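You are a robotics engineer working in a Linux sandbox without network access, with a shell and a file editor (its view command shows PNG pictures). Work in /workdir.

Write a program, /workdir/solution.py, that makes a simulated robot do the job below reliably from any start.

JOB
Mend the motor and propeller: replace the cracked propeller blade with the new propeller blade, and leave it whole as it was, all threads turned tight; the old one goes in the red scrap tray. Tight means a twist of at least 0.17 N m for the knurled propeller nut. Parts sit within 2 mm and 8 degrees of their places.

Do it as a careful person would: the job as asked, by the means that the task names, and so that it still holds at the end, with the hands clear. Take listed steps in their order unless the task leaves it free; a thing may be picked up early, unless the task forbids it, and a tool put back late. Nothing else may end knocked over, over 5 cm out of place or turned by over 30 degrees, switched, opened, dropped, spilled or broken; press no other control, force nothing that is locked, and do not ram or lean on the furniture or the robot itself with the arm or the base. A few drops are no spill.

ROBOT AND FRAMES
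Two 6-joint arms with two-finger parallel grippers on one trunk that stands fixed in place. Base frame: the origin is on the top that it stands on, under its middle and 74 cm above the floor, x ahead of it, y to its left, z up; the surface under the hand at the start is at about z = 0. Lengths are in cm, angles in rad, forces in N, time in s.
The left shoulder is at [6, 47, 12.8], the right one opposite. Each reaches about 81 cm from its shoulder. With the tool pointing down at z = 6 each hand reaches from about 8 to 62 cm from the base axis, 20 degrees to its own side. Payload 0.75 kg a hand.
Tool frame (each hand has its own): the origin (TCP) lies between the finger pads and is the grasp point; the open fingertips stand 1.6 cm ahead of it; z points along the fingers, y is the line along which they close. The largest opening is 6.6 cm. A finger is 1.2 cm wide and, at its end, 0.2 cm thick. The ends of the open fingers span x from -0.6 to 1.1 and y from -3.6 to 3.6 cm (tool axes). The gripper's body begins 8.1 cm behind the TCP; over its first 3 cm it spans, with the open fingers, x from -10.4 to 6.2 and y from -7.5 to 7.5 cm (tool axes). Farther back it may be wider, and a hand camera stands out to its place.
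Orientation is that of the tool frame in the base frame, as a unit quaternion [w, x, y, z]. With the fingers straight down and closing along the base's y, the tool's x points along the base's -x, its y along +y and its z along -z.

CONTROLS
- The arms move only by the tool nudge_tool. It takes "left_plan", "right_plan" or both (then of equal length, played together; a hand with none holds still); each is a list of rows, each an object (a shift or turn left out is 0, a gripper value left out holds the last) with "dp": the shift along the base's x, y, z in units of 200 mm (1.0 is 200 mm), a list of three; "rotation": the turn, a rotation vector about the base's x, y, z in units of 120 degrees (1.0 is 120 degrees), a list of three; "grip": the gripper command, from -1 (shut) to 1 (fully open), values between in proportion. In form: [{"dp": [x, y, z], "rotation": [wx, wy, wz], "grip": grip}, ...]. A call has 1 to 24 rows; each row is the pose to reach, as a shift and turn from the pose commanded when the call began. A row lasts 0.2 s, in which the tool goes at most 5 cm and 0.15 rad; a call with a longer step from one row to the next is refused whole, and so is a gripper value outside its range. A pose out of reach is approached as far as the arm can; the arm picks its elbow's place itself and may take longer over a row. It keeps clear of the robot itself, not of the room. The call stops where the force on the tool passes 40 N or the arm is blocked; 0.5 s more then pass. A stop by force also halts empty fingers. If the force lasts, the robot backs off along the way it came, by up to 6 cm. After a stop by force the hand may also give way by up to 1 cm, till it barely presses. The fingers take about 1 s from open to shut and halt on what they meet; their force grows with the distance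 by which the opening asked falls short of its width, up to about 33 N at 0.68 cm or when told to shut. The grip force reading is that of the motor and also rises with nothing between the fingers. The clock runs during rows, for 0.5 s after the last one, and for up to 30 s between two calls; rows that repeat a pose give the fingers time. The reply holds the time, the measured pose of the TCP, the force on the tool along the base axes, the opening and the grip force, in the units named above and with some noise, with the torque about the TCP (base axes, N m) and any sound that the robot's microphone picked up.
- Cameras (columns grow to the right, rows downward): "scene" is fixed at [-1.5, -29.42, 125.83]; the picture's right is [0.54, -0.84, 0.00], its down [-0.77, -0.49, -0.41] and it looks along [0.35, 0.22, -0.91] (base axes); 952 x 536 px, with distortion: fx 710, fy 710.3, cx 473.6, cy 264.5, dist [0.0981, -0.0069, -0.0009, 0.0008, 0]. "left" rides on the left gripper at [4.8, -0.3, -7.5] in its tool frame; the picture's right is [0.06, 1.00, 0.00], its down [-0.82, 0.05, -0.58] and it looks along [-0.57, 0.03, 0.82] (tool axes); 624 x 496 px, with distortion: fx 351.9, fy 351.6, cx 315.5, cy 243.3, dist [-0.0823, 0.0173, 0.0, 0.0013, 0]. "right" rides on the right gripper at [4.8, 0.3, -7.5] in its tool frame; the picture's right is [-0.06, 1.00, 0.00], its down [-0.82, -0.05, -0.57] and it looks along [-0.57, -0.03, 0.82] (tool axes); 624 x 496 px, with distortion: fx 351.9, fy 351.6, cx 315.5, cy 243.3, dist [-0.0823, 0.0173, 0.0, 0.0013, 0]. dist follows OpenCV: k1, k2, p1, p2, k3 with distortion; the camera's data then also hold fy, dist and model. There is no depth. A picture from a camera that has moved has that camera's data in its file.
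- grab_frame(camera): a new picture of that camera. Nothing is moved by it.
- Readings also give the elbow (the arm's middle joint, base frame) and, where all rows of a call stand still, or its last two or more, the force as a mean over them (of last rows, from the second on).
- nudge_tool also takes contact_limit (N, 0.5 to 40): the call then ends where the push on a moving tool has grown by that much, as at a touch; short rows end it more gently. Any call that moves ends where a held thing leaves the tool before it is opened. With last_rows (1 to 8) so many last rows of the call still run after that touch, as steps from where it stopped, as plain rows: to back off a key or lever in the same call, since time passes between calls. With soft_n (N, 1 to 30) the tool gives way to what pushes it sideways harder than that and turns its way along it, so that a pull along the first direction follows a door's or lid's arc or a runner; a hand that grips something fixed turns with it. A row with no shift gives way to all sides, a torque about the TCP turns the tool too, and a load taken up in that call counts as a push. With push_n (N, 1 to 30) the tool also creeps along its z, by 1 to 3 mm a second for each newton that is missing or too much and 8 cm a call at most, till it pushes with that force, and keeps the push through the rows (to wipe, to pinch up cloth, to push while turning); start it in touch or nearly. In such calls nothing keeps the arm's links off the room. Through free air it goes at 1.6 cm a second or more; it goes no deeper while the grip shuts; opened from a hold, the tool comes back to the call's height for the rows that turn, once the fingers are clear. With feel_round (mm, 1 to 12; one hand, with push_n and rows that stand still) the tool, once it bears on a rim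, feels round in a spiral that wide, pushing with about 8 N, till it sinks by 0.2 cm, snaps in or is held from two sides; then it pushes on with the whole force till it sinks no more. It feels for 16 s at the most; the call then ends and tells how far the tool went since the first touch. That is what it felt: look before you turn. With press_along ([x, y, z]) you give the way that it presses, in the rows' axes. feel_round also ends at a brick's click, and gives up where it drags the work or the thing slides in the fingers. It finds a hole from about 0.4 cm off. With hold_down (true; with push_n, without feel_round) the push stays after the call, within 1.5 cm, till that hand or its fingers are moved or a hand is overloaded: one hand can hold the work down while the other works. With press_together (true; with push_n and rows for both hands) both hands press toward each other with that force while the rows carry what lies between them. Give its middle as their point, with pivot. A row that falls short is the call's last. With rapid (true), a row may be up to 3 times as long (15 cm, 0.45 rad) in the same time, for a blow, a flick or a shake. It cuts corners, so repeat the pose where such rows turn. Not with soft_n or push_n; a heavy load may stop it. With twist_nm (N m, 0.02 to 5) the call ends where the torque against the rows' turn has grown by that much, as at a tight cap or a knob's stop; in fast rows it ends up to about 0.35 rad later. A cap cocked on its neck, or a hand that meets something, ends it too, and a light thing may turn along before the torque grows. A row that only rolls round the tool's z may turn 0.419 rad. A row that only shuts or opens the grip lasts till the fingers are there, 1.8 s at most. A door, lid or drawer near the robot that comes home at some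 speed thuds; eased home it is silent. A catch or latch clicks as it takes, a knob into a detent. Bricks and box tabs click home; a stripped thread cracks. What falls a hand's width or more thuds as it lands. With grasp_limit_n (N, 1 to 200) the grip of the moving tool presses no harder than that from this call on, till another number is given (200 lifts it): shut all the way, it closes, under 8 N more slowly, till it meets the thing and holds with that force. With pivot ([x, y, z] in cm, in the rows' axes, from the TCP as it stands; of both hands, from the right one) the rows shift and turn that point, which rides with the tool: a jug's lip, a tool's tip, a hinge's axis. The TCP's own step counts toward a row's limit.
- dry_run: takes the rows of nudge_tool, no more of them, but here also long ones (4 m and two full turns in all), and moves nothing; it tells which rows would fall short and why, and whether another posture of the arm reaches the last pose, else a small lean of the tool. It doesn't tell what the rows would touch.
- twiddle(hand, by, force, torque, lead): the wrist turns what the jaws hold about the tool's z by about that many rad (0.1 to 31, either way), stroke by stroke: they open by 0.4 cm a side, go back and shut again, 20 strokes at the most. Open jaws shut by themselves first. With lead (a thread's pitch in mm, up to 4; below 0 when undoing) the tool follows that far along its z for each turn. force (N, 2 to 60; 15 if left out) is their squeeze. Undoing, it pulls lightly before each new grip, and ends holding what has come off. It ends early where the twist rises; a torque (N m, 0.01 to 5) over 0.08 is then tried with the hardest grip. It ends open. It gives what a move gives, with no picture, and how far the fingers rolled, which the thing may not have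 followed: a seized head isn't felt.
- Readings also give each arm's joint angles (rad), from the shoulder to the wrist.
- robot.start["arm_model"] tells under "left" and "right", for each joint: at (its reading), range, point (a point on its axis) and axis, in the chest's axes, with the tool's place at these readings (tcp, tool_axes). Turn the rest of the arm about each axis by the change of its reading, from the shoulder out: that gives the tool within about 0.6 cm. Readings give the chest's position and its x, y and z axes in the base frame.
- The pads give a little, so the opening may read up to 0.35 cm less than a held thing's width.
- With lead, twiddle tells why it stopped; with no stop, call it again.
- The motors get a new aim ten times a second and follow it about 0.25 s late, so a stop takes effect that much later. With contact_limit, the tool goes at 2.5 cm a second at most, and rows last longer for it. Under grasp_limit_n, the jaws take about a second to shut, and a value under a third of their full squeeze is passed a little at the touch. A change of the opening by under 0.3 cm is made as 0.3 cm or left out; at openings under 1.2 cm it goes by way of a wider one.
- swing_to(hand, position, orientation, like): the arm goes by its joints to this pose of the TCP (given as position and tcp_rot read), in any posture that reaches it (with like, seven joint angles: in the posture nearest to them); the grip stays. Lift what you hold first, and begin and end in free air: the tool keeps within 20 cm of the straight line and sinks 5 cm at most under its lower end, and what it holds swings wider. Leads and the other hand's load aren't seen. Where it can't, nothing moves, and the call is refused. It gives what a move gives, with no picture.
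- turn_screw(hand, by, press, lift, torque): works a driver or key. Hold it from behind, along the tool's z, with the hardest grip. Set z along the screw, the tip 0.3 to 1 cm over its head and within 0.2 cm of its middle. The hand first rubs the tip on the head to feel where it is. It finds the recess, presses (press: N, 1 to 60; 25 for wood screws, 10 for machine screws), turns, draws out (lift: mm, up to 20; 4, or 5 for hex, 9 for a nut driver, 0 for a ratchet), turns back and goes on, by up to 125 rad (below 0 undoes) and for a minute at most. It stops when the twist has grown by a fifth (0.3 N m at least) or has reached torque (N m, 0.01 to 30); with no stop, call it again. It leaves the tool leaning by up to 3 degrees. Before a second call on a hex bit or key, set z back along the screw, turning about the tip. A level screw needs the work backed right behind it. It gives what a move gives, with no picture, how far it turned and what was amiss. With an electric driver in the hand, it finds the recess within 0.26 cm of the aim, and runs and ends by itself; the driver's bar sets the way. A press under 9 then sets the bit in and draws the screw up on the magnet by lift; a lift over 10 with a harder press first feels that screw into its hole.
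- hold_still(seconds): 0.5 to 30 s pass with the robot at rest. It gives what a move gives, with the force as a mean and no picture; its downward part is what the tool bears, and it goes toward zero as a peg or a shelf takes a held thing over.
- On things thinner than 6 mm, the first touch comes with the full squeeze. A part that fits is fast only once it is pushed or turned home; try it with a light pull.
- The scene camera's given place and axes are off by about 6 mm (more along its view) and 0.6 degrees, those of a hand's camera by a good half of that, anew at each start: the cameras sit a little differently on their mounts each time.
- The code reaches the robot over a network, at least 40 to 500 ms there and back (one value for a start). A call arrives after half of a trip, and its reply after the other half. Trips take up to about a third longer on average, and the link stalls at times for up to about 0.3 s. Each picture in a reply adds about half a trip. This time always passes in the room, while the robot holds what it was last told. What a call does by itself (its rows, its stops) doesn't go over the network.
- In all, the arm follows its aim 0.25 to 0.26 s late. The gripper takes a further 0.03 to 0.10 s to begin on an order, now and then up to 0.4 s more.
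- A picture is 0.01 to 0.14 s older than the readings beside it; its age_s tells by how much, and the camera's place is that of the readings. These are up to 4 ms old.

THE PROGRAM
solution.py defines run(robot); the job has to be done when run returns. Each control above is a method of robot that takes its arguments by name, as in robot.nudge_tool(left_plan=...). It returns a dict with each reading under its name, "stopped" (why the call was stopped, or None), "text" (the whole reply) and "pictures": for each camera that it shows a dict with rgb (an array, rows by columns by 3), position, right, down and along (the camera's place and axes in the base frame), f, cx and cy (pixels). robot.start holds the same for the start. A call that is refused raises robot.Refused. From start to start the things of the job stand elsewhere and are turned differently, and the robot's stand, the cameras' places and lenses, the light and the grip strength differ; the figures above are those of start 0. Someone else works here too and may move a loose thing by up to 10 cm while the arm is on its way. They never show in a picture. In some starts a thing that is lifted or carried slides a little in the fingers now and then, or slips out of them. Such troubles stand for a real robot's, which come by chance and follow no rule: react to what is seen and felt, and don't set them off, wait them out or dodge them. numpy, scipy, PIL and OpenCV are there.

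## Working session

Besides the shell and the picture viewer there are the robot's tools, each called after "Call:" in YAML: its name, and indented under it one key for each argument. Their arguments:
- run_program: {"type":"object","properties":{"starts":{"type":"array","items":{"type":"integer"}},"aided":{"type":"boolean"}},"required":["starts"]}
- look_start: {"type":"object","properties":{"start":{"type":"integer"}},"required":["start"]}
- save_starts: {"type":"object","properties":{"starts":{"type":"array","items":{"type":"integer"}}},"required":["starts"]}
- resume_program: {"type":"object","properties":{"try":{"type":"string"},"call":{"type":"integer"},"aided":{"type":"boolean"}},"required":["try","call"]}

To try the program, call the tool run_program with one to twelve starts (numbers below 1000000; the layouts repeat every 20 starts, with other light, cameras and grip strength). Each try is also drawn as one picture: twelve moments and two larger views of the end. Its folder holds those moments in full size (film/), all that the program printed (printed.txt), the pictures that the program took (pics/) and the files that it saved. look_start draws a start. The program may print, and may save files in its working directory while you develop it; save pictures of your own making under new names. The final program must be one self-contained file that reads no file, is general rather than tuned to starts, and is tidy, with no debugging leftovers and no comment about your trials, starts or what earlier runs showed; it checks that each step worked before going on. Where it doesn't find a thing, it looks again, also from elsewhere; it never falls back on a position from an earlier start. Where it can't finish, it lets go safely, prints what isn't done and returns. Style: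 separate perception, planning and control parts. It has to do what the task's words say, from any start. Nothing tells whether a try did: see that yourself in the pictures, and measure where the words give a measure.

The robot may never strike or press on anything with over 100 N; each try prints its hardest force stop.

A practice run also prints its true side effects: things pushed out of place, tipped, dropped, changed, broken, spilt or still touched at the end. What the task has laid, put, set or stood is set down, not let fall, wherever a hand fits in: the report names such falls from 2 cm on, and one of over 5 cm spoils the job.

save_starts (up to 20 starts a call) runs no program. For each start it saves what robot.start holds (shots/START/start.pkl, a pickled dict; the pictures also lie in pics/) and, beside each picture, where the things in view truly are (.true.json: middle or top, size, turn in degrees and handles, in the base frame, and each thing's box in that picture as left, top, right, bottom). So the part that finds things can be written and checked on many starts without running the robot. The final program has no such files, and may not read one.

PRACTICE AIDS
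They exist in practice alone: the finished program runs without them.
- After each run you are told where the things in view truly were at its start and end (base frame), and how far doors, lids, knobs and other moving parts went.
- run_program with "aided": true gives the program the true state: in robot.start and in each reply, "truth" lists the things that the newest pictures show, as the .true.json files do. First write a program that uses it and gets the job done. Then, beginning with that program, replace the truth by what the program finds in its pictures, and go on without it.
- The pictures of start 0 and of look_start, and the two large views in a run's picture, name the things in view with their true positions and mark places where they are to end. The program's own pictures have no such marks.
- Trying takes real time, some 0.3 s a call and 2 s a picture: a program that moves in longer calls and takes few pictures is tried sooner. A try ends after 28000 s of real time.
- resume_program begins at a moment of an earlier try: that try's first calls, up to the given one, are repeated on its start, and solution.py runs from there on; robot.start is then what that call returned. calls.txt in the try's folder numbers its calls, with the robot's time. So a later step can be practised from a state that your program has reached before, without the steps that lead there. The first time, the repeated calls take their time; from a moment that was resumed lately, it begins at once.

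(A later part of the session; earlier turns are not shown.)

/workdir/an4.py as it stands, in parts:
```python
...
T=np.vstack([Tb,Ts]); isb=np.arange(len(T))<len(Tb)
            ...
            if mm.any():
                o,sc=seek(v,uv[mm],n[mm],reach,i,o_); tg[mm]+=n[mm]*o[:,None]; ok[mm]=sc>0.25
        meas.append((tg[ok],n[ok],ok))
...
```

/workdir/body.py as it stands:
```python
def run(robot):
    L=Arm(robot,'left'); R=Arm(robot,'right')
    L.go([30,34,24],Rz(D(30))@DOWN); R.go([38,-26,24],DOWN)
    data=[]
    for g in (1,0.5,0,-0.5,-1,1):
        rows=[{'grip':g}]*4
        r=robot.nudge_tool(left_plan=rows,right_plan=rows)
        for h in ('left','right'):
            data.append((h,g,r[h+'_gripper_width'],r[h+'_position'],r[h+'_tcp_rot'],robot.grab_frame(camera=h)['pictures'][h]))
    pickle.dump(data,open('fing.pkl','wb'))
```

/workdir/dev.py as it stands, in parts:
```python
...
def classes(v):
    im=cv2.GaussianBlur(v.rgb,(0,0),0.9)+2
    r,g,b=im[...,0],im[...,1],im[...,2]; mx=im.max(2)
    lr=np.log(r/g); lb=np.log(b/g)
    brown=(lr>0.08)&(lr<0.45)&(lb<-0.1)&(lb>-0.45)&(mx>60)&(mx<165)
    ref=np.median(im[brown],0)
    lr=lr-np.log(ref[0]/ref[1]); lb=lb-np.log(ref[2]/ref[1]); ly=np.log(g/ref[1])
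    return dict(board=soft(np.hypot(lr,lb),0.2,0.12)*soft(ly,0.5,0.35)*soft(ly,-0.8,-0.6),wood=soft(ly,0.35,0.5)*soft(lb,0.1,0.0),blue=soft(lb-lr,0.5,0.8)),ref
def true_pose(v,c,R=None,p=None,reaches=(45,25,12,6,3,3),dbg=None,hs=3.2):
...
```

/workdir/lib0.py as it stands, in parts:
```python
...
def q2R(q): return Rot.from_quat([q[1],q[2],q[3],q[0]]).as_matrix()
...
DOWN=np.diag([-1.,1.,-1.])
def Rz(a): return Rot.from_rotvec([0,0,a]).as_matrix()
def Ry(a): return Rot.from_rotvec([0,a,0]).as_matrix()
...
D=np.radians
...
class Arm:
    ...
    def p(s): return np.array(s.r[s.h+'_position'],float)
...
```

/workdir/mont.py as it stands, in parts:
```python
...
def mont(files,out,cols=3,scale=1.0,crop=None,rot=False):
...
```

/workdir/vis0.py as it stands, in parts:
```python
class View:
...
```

View /workdir/tmp/m.png

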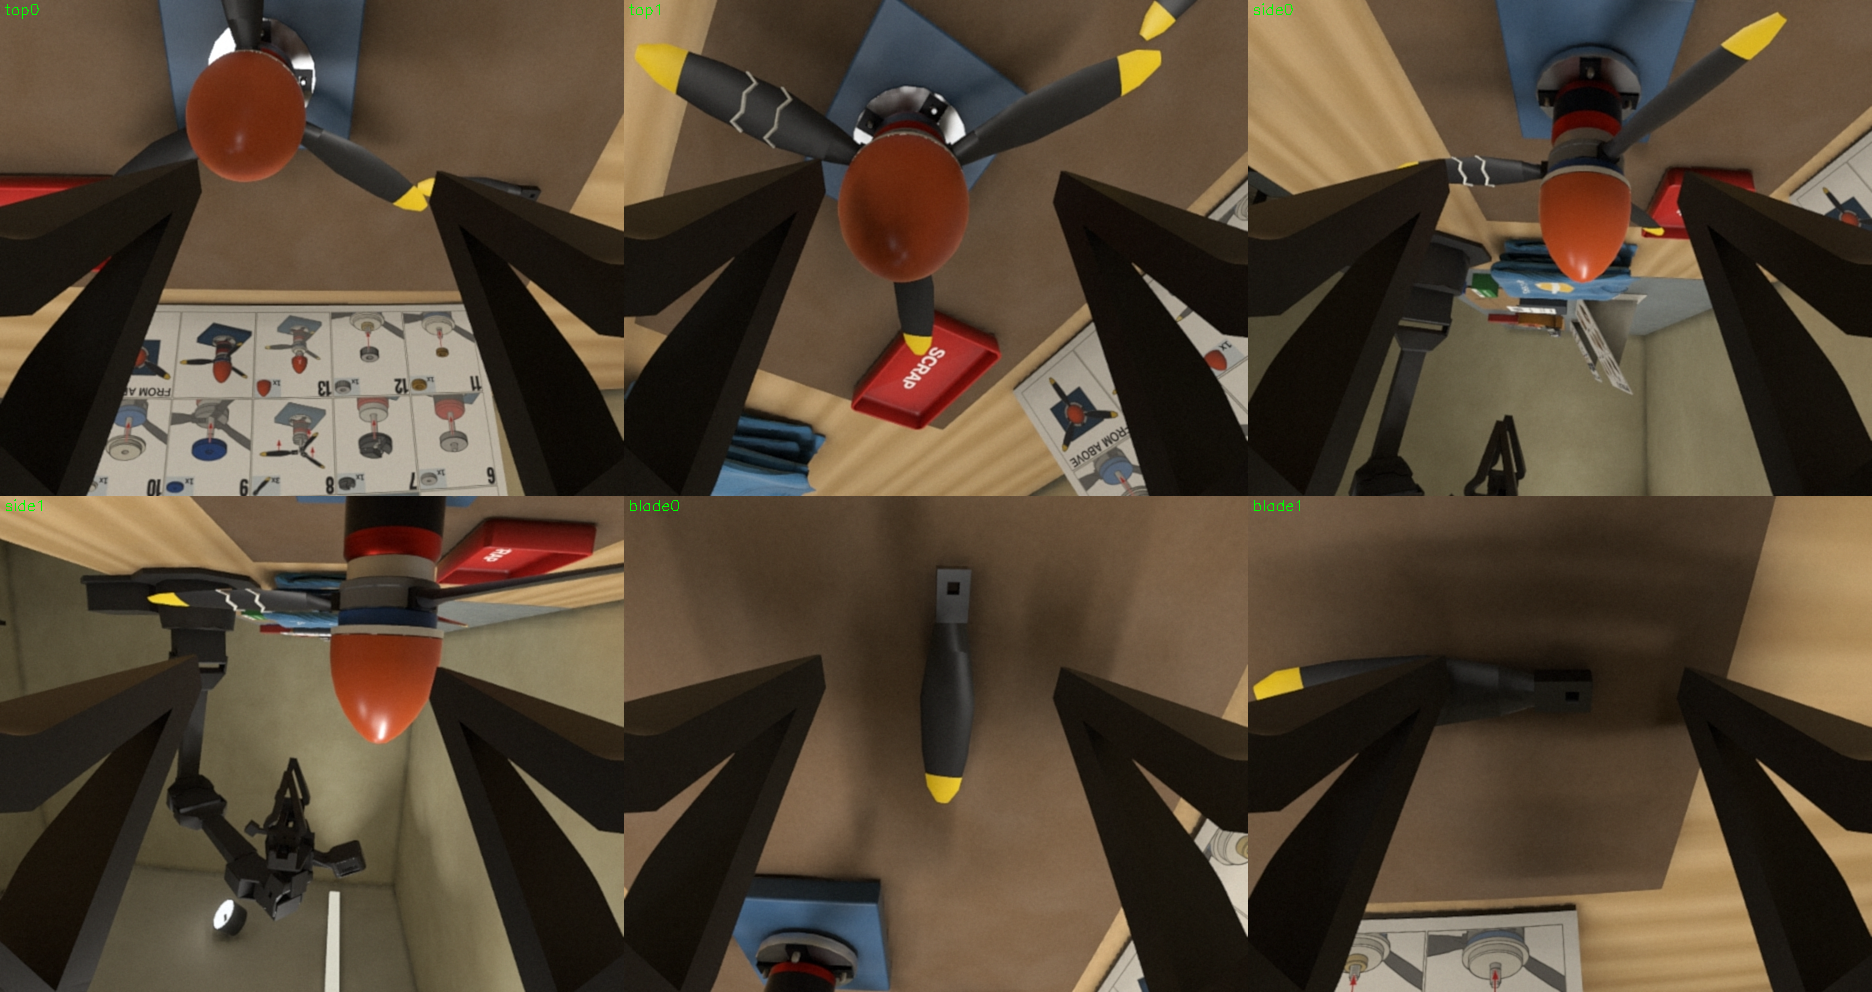

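```bash
cd /workdir && cat > an5.py <<'E'
exec(open('dev.py').read())
from mont import mont
st,d=pickle.load(open('runs/004_start0/id.pkl','rb'))
out=[]
for i in (128,132,135):
    v=View(d[i][3]['pic']); cl,ref=classes(v); print(ref)
    dbg=[]; r=true_pose(v,(33,-1.5),dbg=dbg); out.append(dbg[0])
    out.append((np.dstack([cl['blue'],cl['board'],cl['wood']])*255).astype(np.uint8))
mont(out[0::2]+out[1::2],'tmp/m.png')
E
python3 an5.py
```

```text
[127.26 101.68  75.7 ]
[127.72 101.79  75.77]
[125.25  99.46  73.54]
```

View /workdir/tmp/m.png

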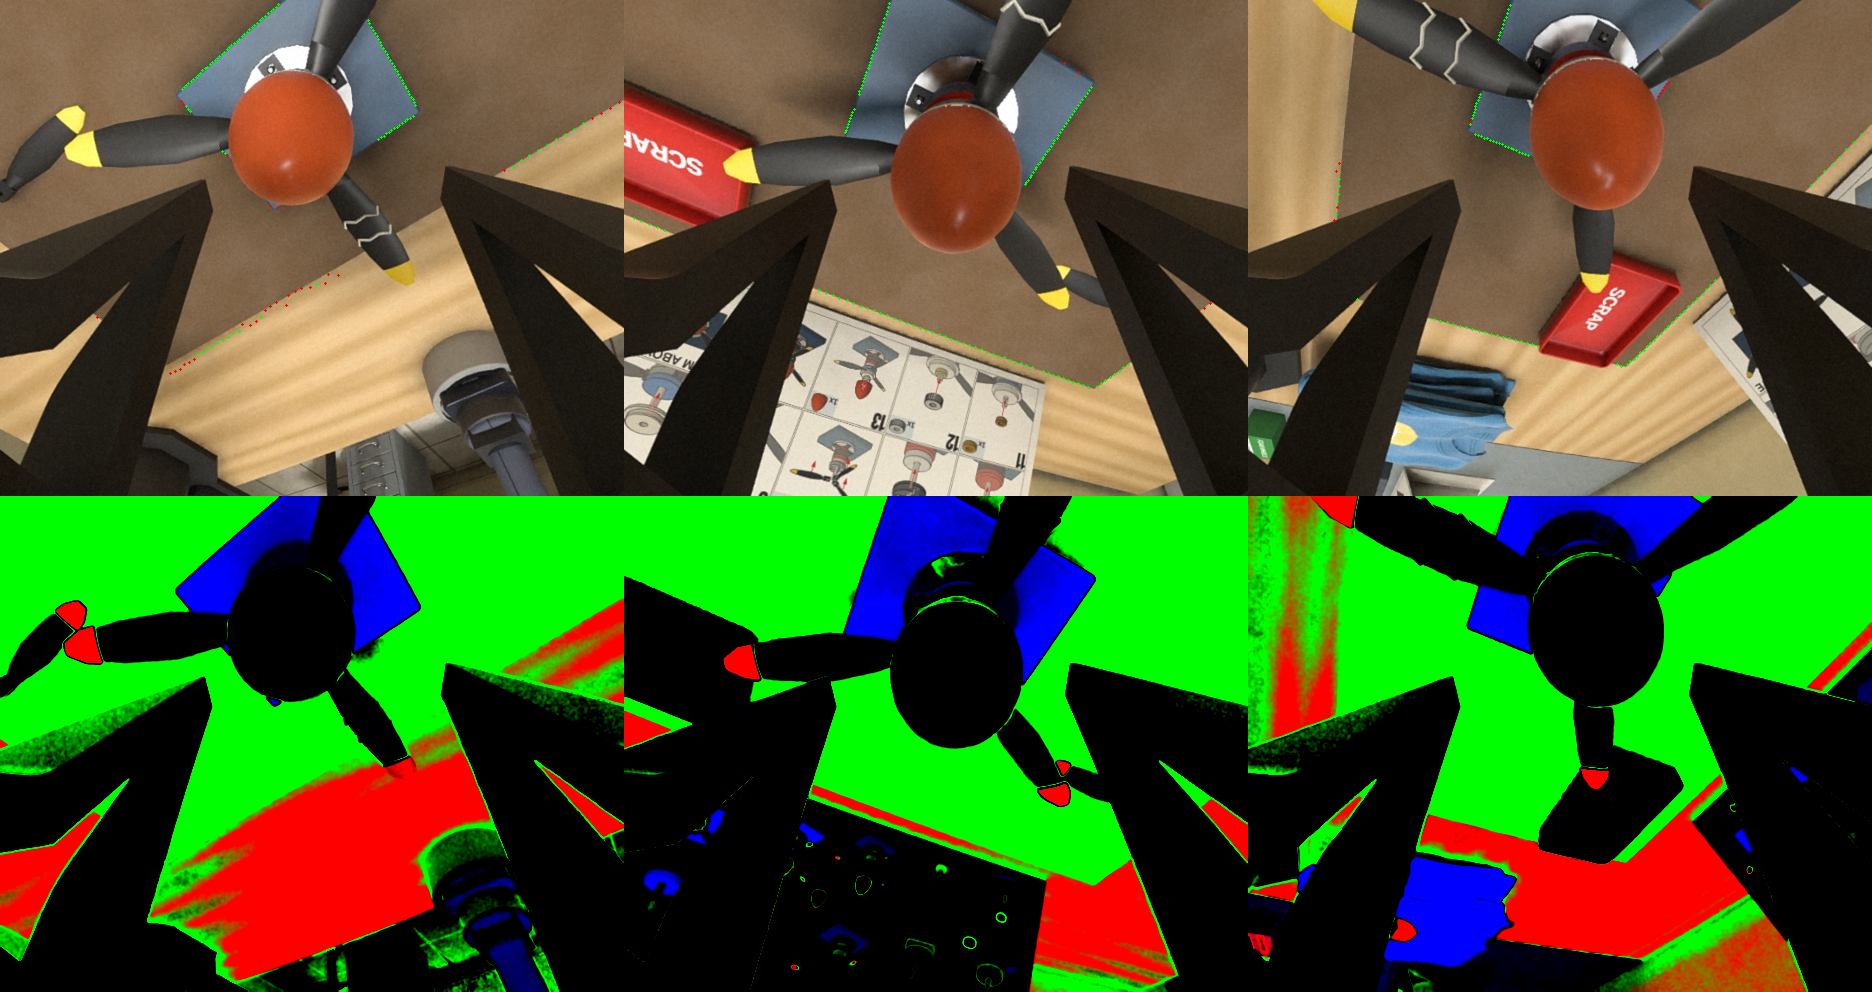

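```bash
cd /workdir && ls shots/0/pics; python3 mont.py $(for i in $(seq 0 19); do ls shots/$i/pics/*right.png; done) -c 5 -s 0.6 -o tmp/m.png
```

```text
000_left.json
000_left.png
000_left.true.json
000_right.json
000_right.png
000_right.true.json
000_scene.json
000_scene.png
000_scene.true.json
```

View /workdir/tmp/m.png

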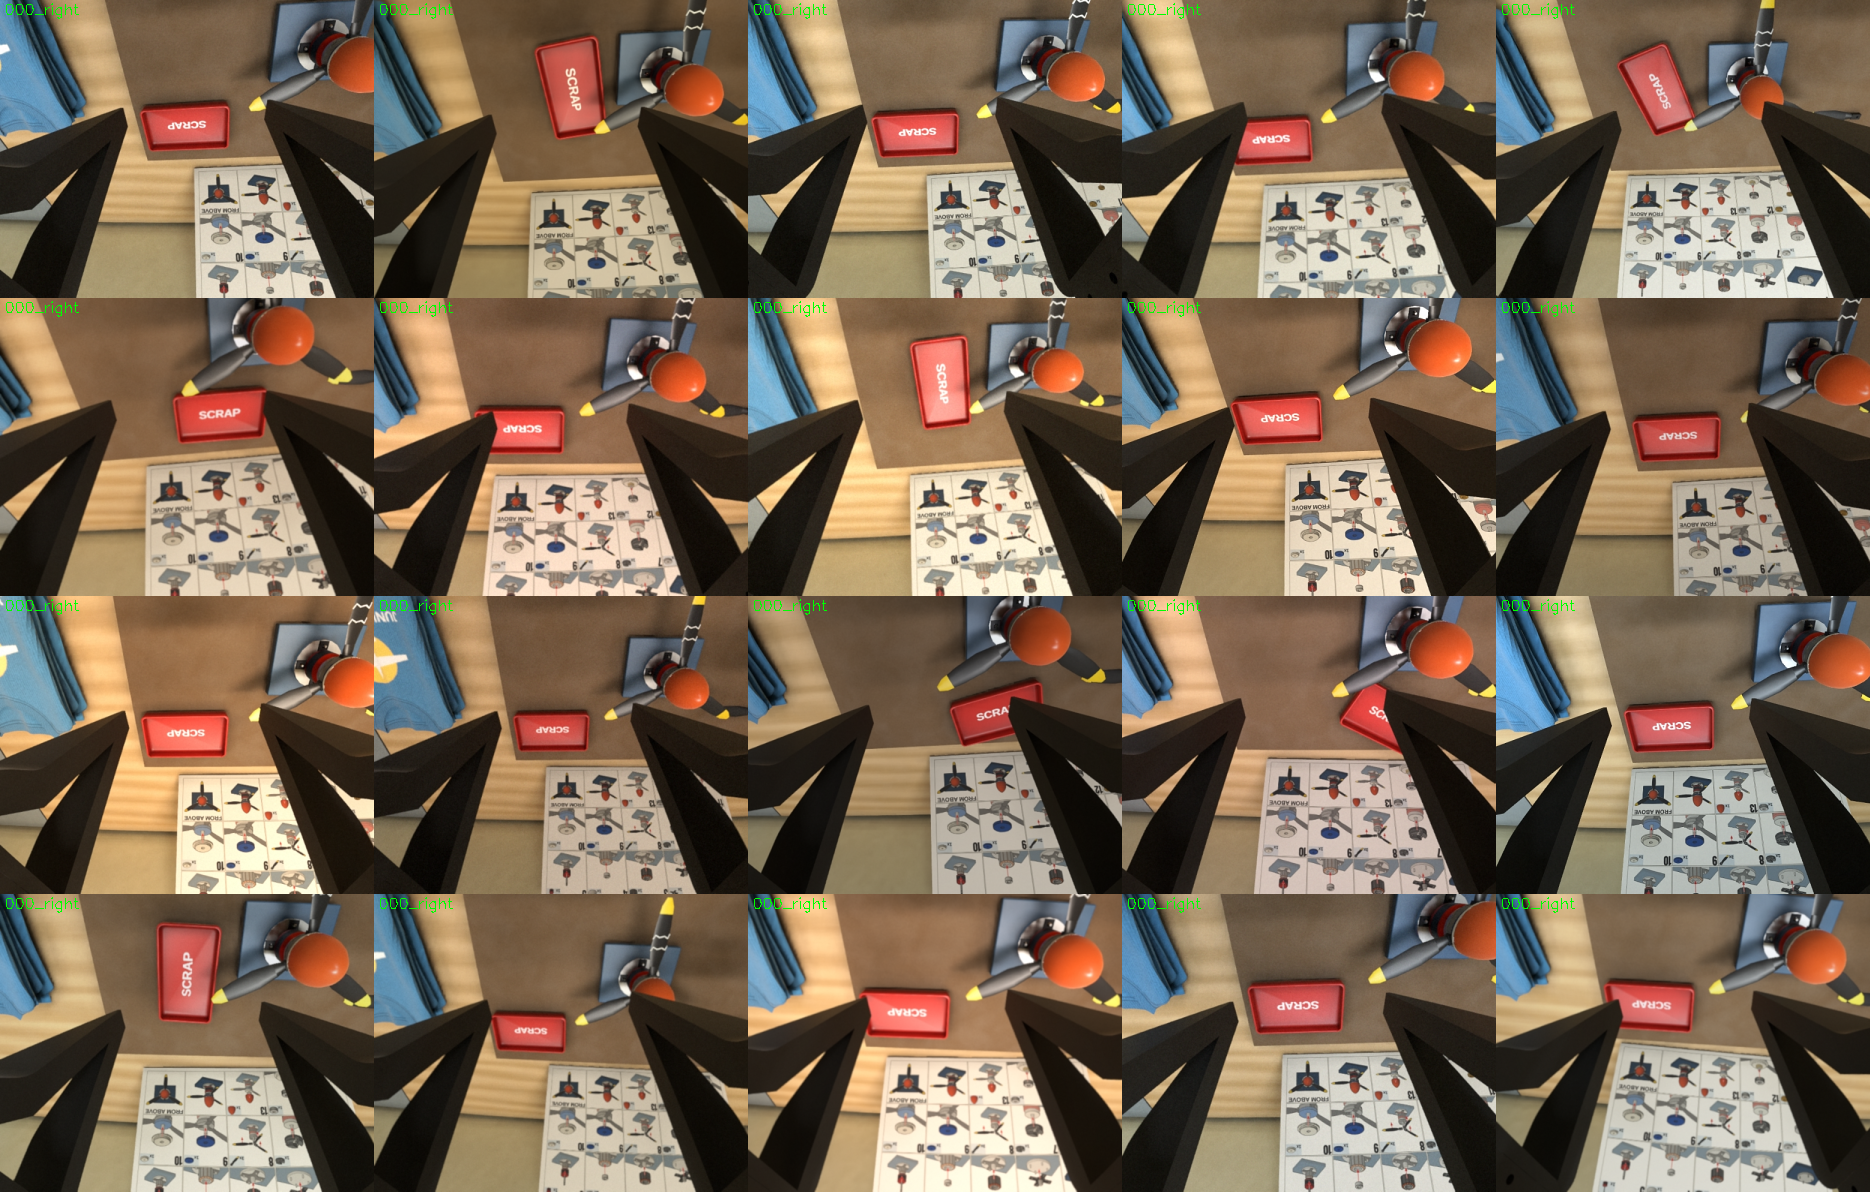

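```bash
cd /workdir && cat > vis1.py <<'E'
class View:
    """One picture with its lens model and a pose (R, p) that may be refined."""
    def __init__(s,pic):
        s.rgb=pic['rgb'].astype(np.float32)
        s.f=np.array([pic['f'],pic.get('fy',pic['f'])]); s.c=np.array([pic['cx'],pic['cy']])
        s.dist=np.array(pic.get('dist',np.zeros(5)),float)
        s.R=Rot.from_matrix(np.array([pic['right'],pic['down'],pic['along']]).T).as_matrix(); s.p=np.array(pic['position'],float)
        s.H,s.W=s.rgb.shape[:2]
        im=cv2.GaussianBlur(s.rgb,(0,0),0.8)+2
        lr=np.log(im[...,0]/im[...,1]); lb=np.log(im[...,2]/im[...,1]); mx=im.max(2)
        brown=(lr>0.08)&(lr<0.45)&(lb<-0.1)&(lb>-0.45)&(mx>60)&(mx<165)
        s.ref=np.median(im[brown],0) if brown.sum()>500 else np.array([120,96,72.])
    def tone(s,c):
        L=np.log((c+2)/s.ref); return L[...,0]-L[...,1],L[...,2]-L[...,1],L[...,1]
    def pix(s,X):
        z=np.maximum(X[...,2],1e-3); x=X[...,0]/z; y=X[...,1]/z
        r2=np.minimum(x*x+y*y,2.0); k1,k2,p1,p2,k3=s.dist
        g=1+r2*(k1+r2*(k2+r2*k3))
        return np.stack([x*g+2*p1*x*y+p2*(r2+2*x*x),y*g+p1*(r2+2*y*y)+2*p2*x*y],-1)*s.f+s.c
    def project(s,P,R=None,p=None):
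        R=s.R if R is None else R; p=s.p if p is None else p
        return s.pix((np.asarray(P,float)-p)@R)
    def rays(s,uv):
        K=np.array([[s.f[0],0,s.c[0]],[0,s.f[1],s.c[1]],[0,0,1]])
        xy=cv2.undistortPointsIter(np.asarray(uv,float).reshape(-1,1,2),K,s.dist,None,None,(cv2.TERM_CRITERIA_COUNT,20,0)).reshape(-1,2)
        return np.c_[xy,np.ones(len(xy))]@s.R.T
    def on_plane(s,uv,z):
        d=s.rays(uv); return s.p+d*((z-s.p[2])/d[:,2])[:,None]
    def inside(s,uv,m=4):
        return (uv[...,0]>m)&(uv[...,0]<s.W-1-m)&(uv[...,1]>m)&(uv[...,1]<s.H-1-m)
def sample(img,uv):
    return cv2.remap(img,uv[...,0].astype(np.float32),uv[...,1].astype(np.float32),cv2.INTER_LINEAR,borderMode=cv2.BORDER_REPLICATE)
def soft(x,a,b): return np.clip((x-a)/(b-a),0,1)
def seek(view,uv,n,reach,test,w=3):
    m=int(np.ceil(reach))+w+1
    s=np.arange(-m,m+1.)
    pts=uv[:,None]+n[:,None]*s[None,:,None]
    t=n[:,None,::-1]*[1,-1]
    c=(sample(view.rgb,pts)+sample(view.rgb,pts+t)+sample(view.rgb,pts-t))/3
    cs=np.cumsum(np.pad(c,((0,0),(1,0),(0,0))),1)
    k=np.arange(w+1,len(s)-w-1)
    a=(cs[:,k]-cs[:,k-w])/w; b=(cs[:,k+w+1]-cs[:,k+1])/w
    score=test(view.tone(a),view.tone(b))*view.inside(pts[:,k],w+1)
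    step=np.linalg.norm(np.log((a+10)/(b+10)),axis=2)
    best=np.argmax(score*step**0.5*(1-0.3*(s[k]/(reach+1))**2),1)
    o=s[k][best]; score=score[np.arange(len(uv)),best]
    t=np.arange(-3.5,3.51,0.5)
    for _ in range(2):
        c=sample(view.rgb,uv[:,None]+n[:,None]*(o[:,None]+t)[...,None])
        ci=c[:,:3].mean(1); co=c[:,-3:].mean(1); d=ci-co
        f=np.einsum('nsc,nc->ns',c[:,3:-3]-co[:,None],d)/((d*d).sum(1)[:,None]+1e-3)
        o=o+np.clip((f.mean(1)-0.5)*4.5,-1.5,1.5)
    return o,score
def is_board(t): return soft(np.hypot(t[0],t[1]),0.22,0.14)*soft(t[2],0.6,0.45)*soft(t[2],-0.9,-0.65)
def is_blue(t): return soft(t[1]-t[0],0.5,0.75)
def is_orange(t): return soft(t[0],0.35,0.55)*soft(t[1],0.1,-0.05)
def board_edge(a,b): return is_board(a)*soft(b[2]-a[2],0.15,0.28)*soft(np.hypot(b[0]-a[0],b[1]-a[1]),0.2,0.13)
def stand_edge(a,b): return is_blue(a)*is_board(b)
E
cat > dev1.py <<'E'
exec(open('lib0.py').read());exec(open('kin0.py').read());exec(open('vis1.py').read())
from scipy.optimize import least_squares
from mont import mont
np.set_printoptions(suppress=True,linewidth=220,precision=2)
def mount(h):
    sg=1 if h=='left' else -1
    al=np.array([-0.574,0.035*sg,0.818]); ri=np.array([0.060*sg,0.998,0.0]); al/=np.linalg.norm(al); ri-=al*(ri@al); ri/=np.linalg.norm(ri)
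    return np.array([ri,np.cross(al,ri),al]).T,np.array([4.8,-0.3*sg,-7.5])
def rect(c,sx,sy,z,yaw,step):
    C=np.array([[-1,-1],[1,-1],[1,1],[-1,1],[-1,-1]])*[sx/2,sy/2]; P=[];T=[]
    for a,b in zip(C[:-1],C[1:]):
        L=np.linalg.norm(b-a); ts=np.arange(0.5,L-0.49,step)/L
        P.append(a+ts[:,None]*(b-a)); T.append(np.tile((b-a)/L,(len(ts),1)))
    P=np.vstack(P);T=np.vstack(T)
    return np.c_[P,np.full(len(P),z)]@Rz(yaw).T+[c[0],c[1],0],np.c_[T,np.zeros(len(T))]@Rz(yaw).T
E
sed -e "s/exec(open('dev.py').read())/exec(open('dev1.py').read())/" -e "s/^CL=.*/CL=[None]*len(views)/" -e "s/for mm,i,o_ in .*/for mm,i in ((m\&isb,board_edge),(m\&~isb,stand_edge)):/" -e "s/reach,i,o_)/reach,i)/" an4.py > an6.py && time python3 an6.py
```

```text
60 [-0.19 -0.08  0.36  0.09  3.25 -0.22] 0.9532192724651285
45 [-0.21 -0.05  0.05  0.1   3.15 -0.18] 0.5190224533319867
30 [-0.02 -0.07 -0.07  0.1   3.2  -0.16] 0.25914478079514386
20 [-0.02 -0.07 -0.05  0.06  3.25 -0.16] 0.18893986201343943
12 [-0.02 -0.08 -0.03  0.03  3.23 -0.16] 0.14724533594242428
6 [-0.01 -0.08 -0.02  0.03  3.21 -0.15] 0.1312568862480426
3 [-0.02 -0.07 -0.03  0.03  3.16 -0.14] 0.12417615422838663
3 [-0.02 -0.07 -0.03  0.03  3.17 -0.14] 0.12527556093536457
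[ 2.54  5.64 -4.88] [-1.8  -3.9  -1.58] 186
[ 1.75  5.87 -5.62] [-1.95 -4.03 -1.69] 199
[ 1.81  5.94 -5.12] [-1.75 -3.96 -1.87] 163
[ 1.81  7.65 -5.3 ] [-1.74 -4.21 -1.77] 180
[ 0.77  8.54 -5.44] [-1.55 -4.45 -1.71] 207
[-0.78  9.31 -5.7 ] [-1.35 -4.61 -1.79] 162
[ 2.    7.51 -5.21] [-1.76 -4.27 -1.64] 179
[ 3.36  4.65 -4.4 ] [-1.71 -3.54 -1.37] 137
[ 5.16  4.33 -4.37] [-1.84 -2.93 -1.56] 147
[-1.23  3.82 -4.52] [-1.51 -3.66 -1.47] 121
[-2.27  4.6  -4.47] [-1.31 -3.6  -1.45] 127
[-7.09  4.98  5.6 ] [ 1.81 -0.33  1.36] 179
[-7.15  5.57  5.5 ] [ 1.87 -0.38  1.27] 167
[-7.21  5.21  6.19] [ 1.88 -0.34  1.34] 158
[-7.81  3.25  5.57] [ 1.75 -0.32  1.26] 160
[-7.4   1.52  5.78] [ 1.68 -0.3   1.32] 188
[-6.6   0.23  5.22] [ 1.54 -0.46  1.36] 142
[-7.84  3.41  5.9 ] [ 1.77 -0.31  1.26] 160
[-4.97  6.8   6.31] [ 1.83 -0.25  1.41] 143
[-4.37  7.78  6.53] [ 1.67 -0.47  1.32] 147
[-2.01  7.2   6.19] [ 1.52 -0.46  1.33] 135
[-0.66  6.39  5.75] [ 1.34 -0.54  1.39] 153
[ 6.98  1.88 -1.48] [ 3.43 -2.18 -0.08] 142
[ 6.4  -0.6  -2.04] [ 3.16 -2.29 -0.39] 170
[ -3.28  42.75 -15.28] [ 0.38 -0.83 -0.83] 146
[ 1.93 -0.02 -0.89] [ 3.31 -1.36 -2.4 ] 61
real	0m6.285s
user	0m5.963s
sys	0m0.392s
```

View /workdir/tmp/m.png

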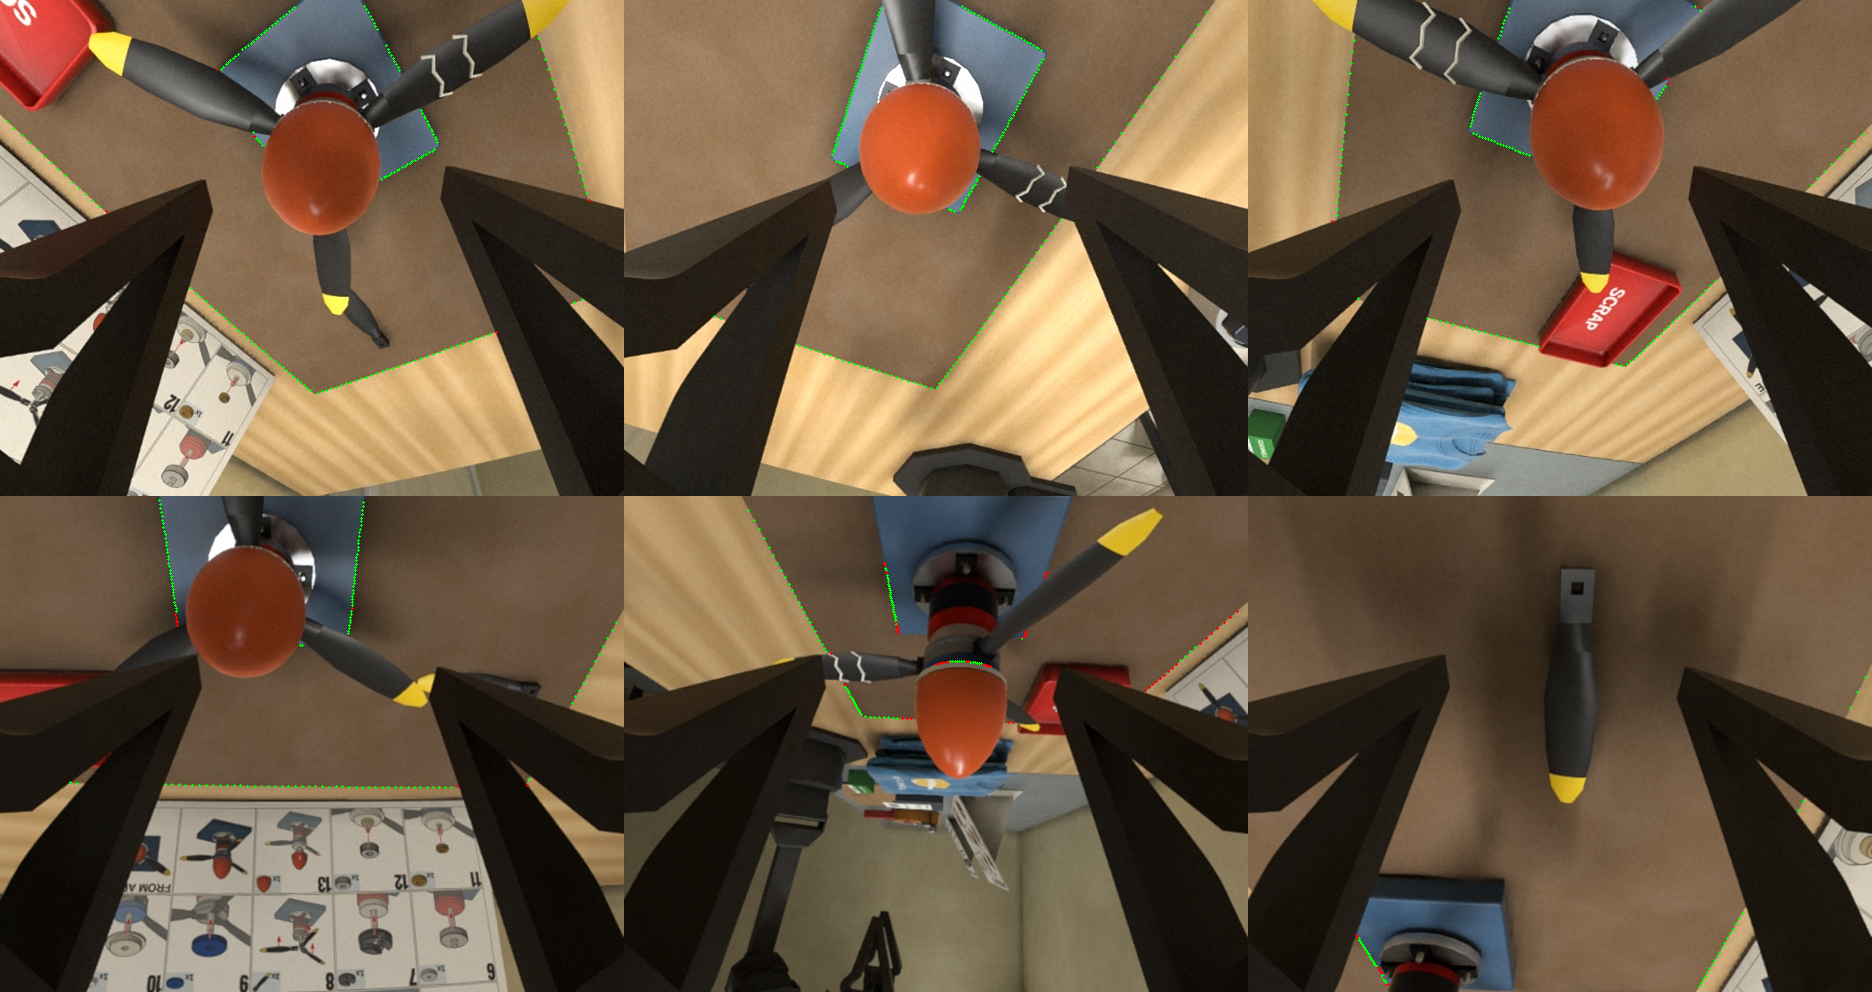

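```bash
cd /workdir && cat > ex.py <<'E'
from scipy.optimize import least_squares
np.set_printoptions(suppress=True,linewidth=220,precision=2)
def mount(h):
    sg=1 if h=='left' else -1
    al=np.array([-0.574,0.035*sg,0.818]); ri=np.array([0.060*sg,0.998,0.0]); al/=np.linalg.norm(al); ri-=al*(ri@al); ri/=np.linalg.norm(ri)
    return np.array([ri,np.cross(al,ri),al]).T,np.array([4.8,-0.3*sg,-7.5])
FM=np.array([[-1.574,0.403,-2.5],[-0.101,-0.017,1.472],[0.875,0.032,1.602],[1.551,1.775,-2.0]])
def finger_pts(w):
    P=[];T=[]
    for sg in (1,-1):
        m=FM*[1,sg,1]+[0,sg*w/2,0]
        for i,ts in enumerate([np.linspace(0.1,0.92,14),np.linspace(0.2,0.8,7),np.linspace(0.1,0.7,12)]):
            P.append(m[i]+ts[:,None]*(m[i+1]-m[i])); T.append(np.tile((m[i+1]-m[i])*sg,(len(ts),1)))
    return np.vstack(P),np.vstack(T)
def finger_edge(a,b): return soft(a[2],-0.35,-0.6)*soft(b[2]-a[2],0.25,0.5)
def calib(v,h,w=6.6):
    R0,p0=mount(h); e=np.zeros(6); P,T=finger_pts(w)
    pose=lambda e:(Rot.from_rotvec(e[3:]).as_matrix()@R0,p0+e[:3]); sig=np.r_[[0.3]*3,[D(0.25)]*3]
    for reach in (35,20,8,4,3):
        uv=v.project(P,*pose(e)); t=v.project(P+T*1e-3,*pose(e))-uv; t/=np.linalg.norm(t,axis=1,keepdims=True); n=np.c_[t[:,1],-t[:,0]]
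        o,sc=seek(v,uv,n,reach,finger_edge); tg=uv+n*o[:,None]; ok=sc>0.5
        e=least_squares(lambda e:np.r_[((v.project(P,*pose(e))-tg)*n).sum(1)[ok],e/sig*0.7],e,loss='cauchy',f_scale=reach/8).x
    return pose(e)
def rect(c,sx,sy,z,yaw,step):
    C=np.array([[-1,-1],[1,-1],[1,1],[-1,1],[-1,-1]])*[sx/2,sy/2]; P=[];T=[]
    for a,b in zip(C[:-1],C[1:]):
        L=np.linalg.norm(b-a); ts=np.arange(0.5,L-0.49,step)/L
        P.append(a+ts[:,None]*(b-a)); T.append(np.tile((b-a)/L,(len(ts),1)))
    P=np.vstack(P);T=np.vstack(T)
    return np.c_[P,np.full(len(P),z)]@Rz(yaw).T+[c[0],c[1],0],np.c_[T,np.zeros(len(T))]@Rz(yaw).T
def true_pose(v,c,R=None,p=None,reaches=(45,25,12,6,3,3),dbg=None,sig=(1.,0.08)):
    R=v.R if R is None else R; p=v.p if p is None else p
    Pb,Tb=rect((c[0]+4,c[1]),33.92,56,1.2,0,0.7); Ps,Ts=rect(c,9.72,11.72,3.17,0,0.2)
    x=np.zeros(6); piv=p+R[:,2]*9
    def pose(x):
        dR=Rot.from_rotvec(x[3:]).as_matrix(); return dR@R,piv+dR@(p-piv)+x[:3]
    for reach in reaches:
        Rc,pc=pose(x); A=[]
        out=np.cross(Ts,[0,0,1]); far=((pc-Ps)*out).sum(1)<-0.3
        Pl=Ps*[1,1,0]+[0,0,1.2]+out*0.14
        for P,T,test,wt in ((Pb,Tb,board_edge,1),(Ps[far],Ts[far],stand_edge,1),(Pl[~far],Ts[~far],stand_edge,0.5 if reach>5 else 0.01)):
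            X=(P-pc)@Rc; m=X[:,2]>3; P=P[m];T=T[m]
            if not len(P): continue
            uv=v.project(P,Rc,pc); t=v.project(P+T*1e-3,Rc,pc)-uv; t/=np.linalg.norm(t,axis=1,keepdims=True); n=np.c_[-t[:,1],t[:,0]]
            m=v.inside(uv,-reach/2+4)
            if not m.any(): continue
            o,sc=seek(v,uv[m],n[m],reach,test); ok=sc>0.25
            A.append((P[m][ok],(uv[m]+n[m]*o[:,None])[ok],n[m][ok],np.full(ok.sum(),wt)))
        P,tg,n,wt=[np.concatenate(a) for a in zip(*A)]
        f=lambda x:((v.project(P,*pose(x))-tg)*n).sum(1)
        sol=least_squares(lambda x:np.r_[f(x)*wt,x/np.repeat(sig,3)*reach/6],x,loss='cauchy',f_scale=reach/6); x=sol.x
    r=f(x)
    if dbg is not None:
        im=v.rgb[...,::-1].astype(np.uint8).copy()
        for u,e in zip(tg,r): cv2.circle(im,tuple(np.round(u).astype(int)),1,(0,255,0) if abs(e)<0.7 else (0,0,255),-1)
        dbg.append(im)
    return *pose(x),np.median(np.abs(r[wt>0.5])),(wt>0.5).sum()
def tool_true(Rc,pc,mnt):
    Rt=Rc@mnt[0].T; return pc-Rt@mnt[1],Rt
def rv(R): return Rot.from_matrix(R).as_rotvec()
def RV(v): return Rot.from_rotvec(v).as_matrix()
class Hand:
    """exploration hand: relative commands, closed loop on readings, camera correction"""
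    def __init__(s,robot,h,mnt=None):
        s.robot=robot; s.h=h; s.r=robot.start; s.dp=np.zeros(3); s.dR=np.eye(3); s.mnt=mnt or mount(h)
        s.cp=s.rp; s.cR=s.rR
    @property
    def rp(s): return np.array(s.r[s.h+'_position'],float)
    @property
    def rR(s): return q2R(s.r[s.h+'_tcp_rot'])
    @property
    def p(s): return s.rp+s.dp
    @property
    def R(s): return s.dR@s.rR
    @property
    def w(s): return s.r[s.h+'_gripper_width']
    def rel(s,dp=(0,0,0),w=(0,0,0),step=4.0,astep=0.13,width=None,hold=0,**kw):
        dp=np.asarray(dp,float); w=np.asarray(w,float)
        n=max(1,int(np.ceil(max(np.linalg.norm(dp)/step,np.linalg.norm(w)/astep))))
        if n+hold>24:
            s.rel(dp/2,w/2,step,astep,width,0,**kw); return s.rel(dp/2,w/2,step,astep,width,hold,**kw)
        rows=[{'dp':list(dp*k/n/20),'rotation':list(w*k/n/D(120))} for k in list(range(1,n+1))+[n]*hold]
        if width is not None:
            for r in rows: r['grip']=float(np.clip(width/3.3-1,-1,1))
        s.r=s.robot.nudge_tool(**{s.h+'_plan':rows},**kw); s.cp=s.cp+dp; s.cR=RV(w)@s.cR
        return s.r
    def go(s,p,R,**kw):
        return s.rel(np.asarray(p)-s.dp-s.cp,rv(s.dR.T@R@s.cR.T),**kw)
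    def fine(s,p,R,n=4,tol=0.08,**kw):
        for _ in range(n):
            e=np.asarray(p)-s.p; w=rv(R@s.R.T)
            if np.abs(e).max()<tol and np.linalg.norm(w)<0.012: break
            s.rel(e*0.9,w*0.7,step=1.0,hold=1,**kw)
    def view(s,name=None):
        pic=s.robot.grab_frame(camera=s.h)['pictures'][s.h]
        if name:
            cv2.imwrite(name+'.png',pic['rgb'][...,::-1]); pickle.dump((pic,{k:x for k,x in s.r.items() if k!='pictures'},s.mnt,s.dp,s.dR),open(name+'.pkl','wb'))
        return View(pic)
    def locate(s,c,name=None,**kw):
        v=s.view(name); pr,Rr=tool_true(v.R,v.p,mount(s.h))
        Rt=s.dR@Rr; Rc,pc,e,n=true_pose(v,c,Rt@s.mnt[0],pr+s.dp+Rt@s.mnt[1],**kw)
        pt,Rt=tool_true(Rc,pc,s.mnt); s.dp=pt-pr; s.dR=Rt@Rr.T
        print('loc',s.h,s.dp,np.degrees(rv(s.dR)),'e %.2f'%e,n); v.R=Rc; v.p=pc
        return v
    def show(s,tag=''):
        r=s.r;h=s.h
        print(tag,h[0],'t%.0f'%r['t'],'p',s.p,'lag',s.cp-s.rp,'tilt',np.degrees(s.R[:2,2]),'F',r[h+'_ft_force'],'M',r[h+'_moment'],'w',s.w,r[h+'_grasp_force'],r['stopped'] or '')
def side_R(az,pitch):
    """tool pointing toward azimuth az, pitch below horizontal"""
    return Rz(az)@Ry(-(np.pi/2-pitch))@DOWN
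def axis_of(robot):
    for t in robot.start['truth'] if isinstance(robot.start['truth'],list) else sum(robot.start['truth'].values(),[]):
        if 'stand' in t['name']: return np.array((t.get('middle') or t.get('top'))[:2])
E
cat > mk.sh <<'E'
#!/bin/bash
cat lib0.py kin0.py vis1.py ex.py body.py > solution.py && python3 -c "import ast;ast.parse(open('solution.py').read())"
E
chmod +x mk.sh
python3 - <<'E'
import pickle,json
st,d=pickle.load(open('/workdir/runs/004_start0/id.pkl','rb'))
print(type(st.get('truth')), str(st.get('truth'))[:600])
print(open('/workdir/shots/0/pics/000_right.true.json').read()[:1500])
print(d[3][3]['text'])
E
cat runs/004_start0/calls.txt | head -8
```

```text
<class 'NoneType'> None
{"time_s": 0.0, "things": [{"name": "black cross mount", "centre": [33.0, -1.5, 4.8], "size": [6.2, 6.2, 1.5], "yaw": -90.0, "tilt": 0, "foot_top_z": [4.0, 5.5], "box": [495, 30, 564, 116]}, {"name": "red motor bell", "centre": [33.0, -1.5, 8.8], "size": [4.2, 4.2, 8.3], "yaw": -90.0, "tilt": 0, "foot_top_z": [4.6, 13.0], "box": [513, 48, 579, 114]}, {"name": "silver drive collar", "centre": [33.0, -1.5, 8.2], "size": [3.8, 3.8, 0.9], "yaw": -90.0, "tilt": 0, "foot_top_z": [7.7, 8.6], "box": [534, 61, 570, 108]}, {"name": "grey propeller hub", "centre": [33.0, -1.5, 9.2], "size": [4.4, 4.4, 1.2], "yaw": 180.0, "tilt": 0, "foot_top_z": [8.6, 9.8], "box": [535, 58, 583, 111]}, {"name": "propeller blade", "centre": [41.5, 16.4, 1.5], "size": [10.8, 2.2, 0.8], "yaw": -90.0, "tilt": 5, "foot_top_z": [0.8, 2.2], "box": [629, 156, 645, 167]}, {"name": "propeller blade", "centre": [36.1, -6.8, 9.3], "size": [10.8, 2.2, 0.8], "yaw": -60.0, "tilt": 1, "foot_top_z": [8.9, 9.8], "box": [414, 103, 548, 187]}, {"name": "propeller blade", "centre": [36.1, 3.8, 9.3], "size":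 [10.8, 2.2, 0.8], "yaw": 60.0, "tilt": 1, "foot_top_z": [8.9, 9.8], "box": [624, 143, 645, 165]}, {"name": "blue hub plate", "centre": [33.0, -1.5, 10.1], "size": [4.4, 4.4, 0.7], "yaw": -90.0, "tilt": 0, "foot_top_z": [9.8, 10.5], "box": [544, 66, 578, 110]}, {"name": "white spinner back plate", "centre": [33.0, -1.5, 10.9], "size": [5.0, 5.0, 0.9], "yaw": -90.0, "tilt": 0, "foot_top_z": [10.5, 11.4], "box": [542, 58, 6
t: 7.2
left_position: [24.93, 24.76, 26.11]
left_tcp_rot: [-0.003, 0.0, 1.0, 0.003]
left_ft_force: [2.2, -3.5, 3.2]
left_mean force: [2.76, -4.36, 2.35]
left_moment: [0.05, 0.11, 0.02]
left_gripper_width: 6.6
left_grasp_force: 0.0
left_joint angles: [0.866, -0.213, 0.0, 1.695, 0.0, 1.67, 0.864]
left_elbow: [5.69, 47.39, 43.4]
right_position: [31.71, -2.44, 18.81]
right_tcp_rot: [-0.005, -0.501, 0.865, 0.004]
right_ft_force: [-0.3, -0.7, 1.8]
right_mean force: [0.52, -0.45, 1.33]
right_moment: [-0.11, 0.07, -0.01]
right_gripper_width: 6.6
right_grasp_force: 0.1
right_joint angles: [1.044, 0.6, 0.0, 0.815, 0.012, 1.73, -0.005]
right_elbow: [17.01, -28.09, 34.2]
right joints allow a turn about the tool's z of: [2.967, -2.967]
chest position: [0.0, -0.03, 12.81]
chest axes: [[1.0, 0.0, 0.0], [0.0, 1.0, 0.0], [0.0, 0.0, 1.0]]
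1 1.6 s nudge_tool
2 3.9 s nudge_tool
3 4.9 s nudge_tool
4 4.9 s grab_frame
5 6.1 s nudge_tool
6 7.2 s nudge_tool
7 8.4 s nudge_tool
8 9.5 s nudge_tool
```

```bash
cd /workdir && cat > body.py <<'E'
def run(robot):
    c=np.array([33,-1.5])
    H={h:Hand(robot,h,calib(View(robot.start['pictures'][h]),h)) for h in ('left','right')}
    L,R=H['left'],H['right']
    pickle.dump({h:H[h].mnt for h in H},open('mnt.pkl','wb'))
    L.cR=R.cR=DOWN
    a=D(120); u=np.array([np.cos(a),np.sin(a),0]); C=np.r_[c,0]
    L.go(C+u*22+[0,0,24],side_R(a-np.pi,D(60)))
    L.go(C+u*12+[0,0,15],side_R(a-np.pi,D(35)))
    W=Rz(D(60))@DOWN; off=-W[:,0]*0.35
    R.go(C+[-1,-3,22],W); R.locate(c,'r0')
    R.go(C+off+[0,0,19.5],W); R.fine(C+off+[0,0,19],W); R.locate(c,'r1'); R.fine(C+off+[0,0,18.5],W); R.show('above')
    R.rel([0,0,15-R.p[2]],step=1.5); R.locate(c,'r2',reaches=(12,6,3,3)); R.fine(C+off+[0,0,13.0],W); R.show('down'); L.view('l0')
    R.rel(width=0,hold=2); R.show('grip'); R.view('r3'); L.view('l1')
    for k in range(7):
        R.rel([0,0,0.8],step=0.4); R.show('up%d'%k)
        if k in (3,6): L.view('lu%d'%k)
    R.view('r4')
E
./mk.sh
```

```text
(no output)
```

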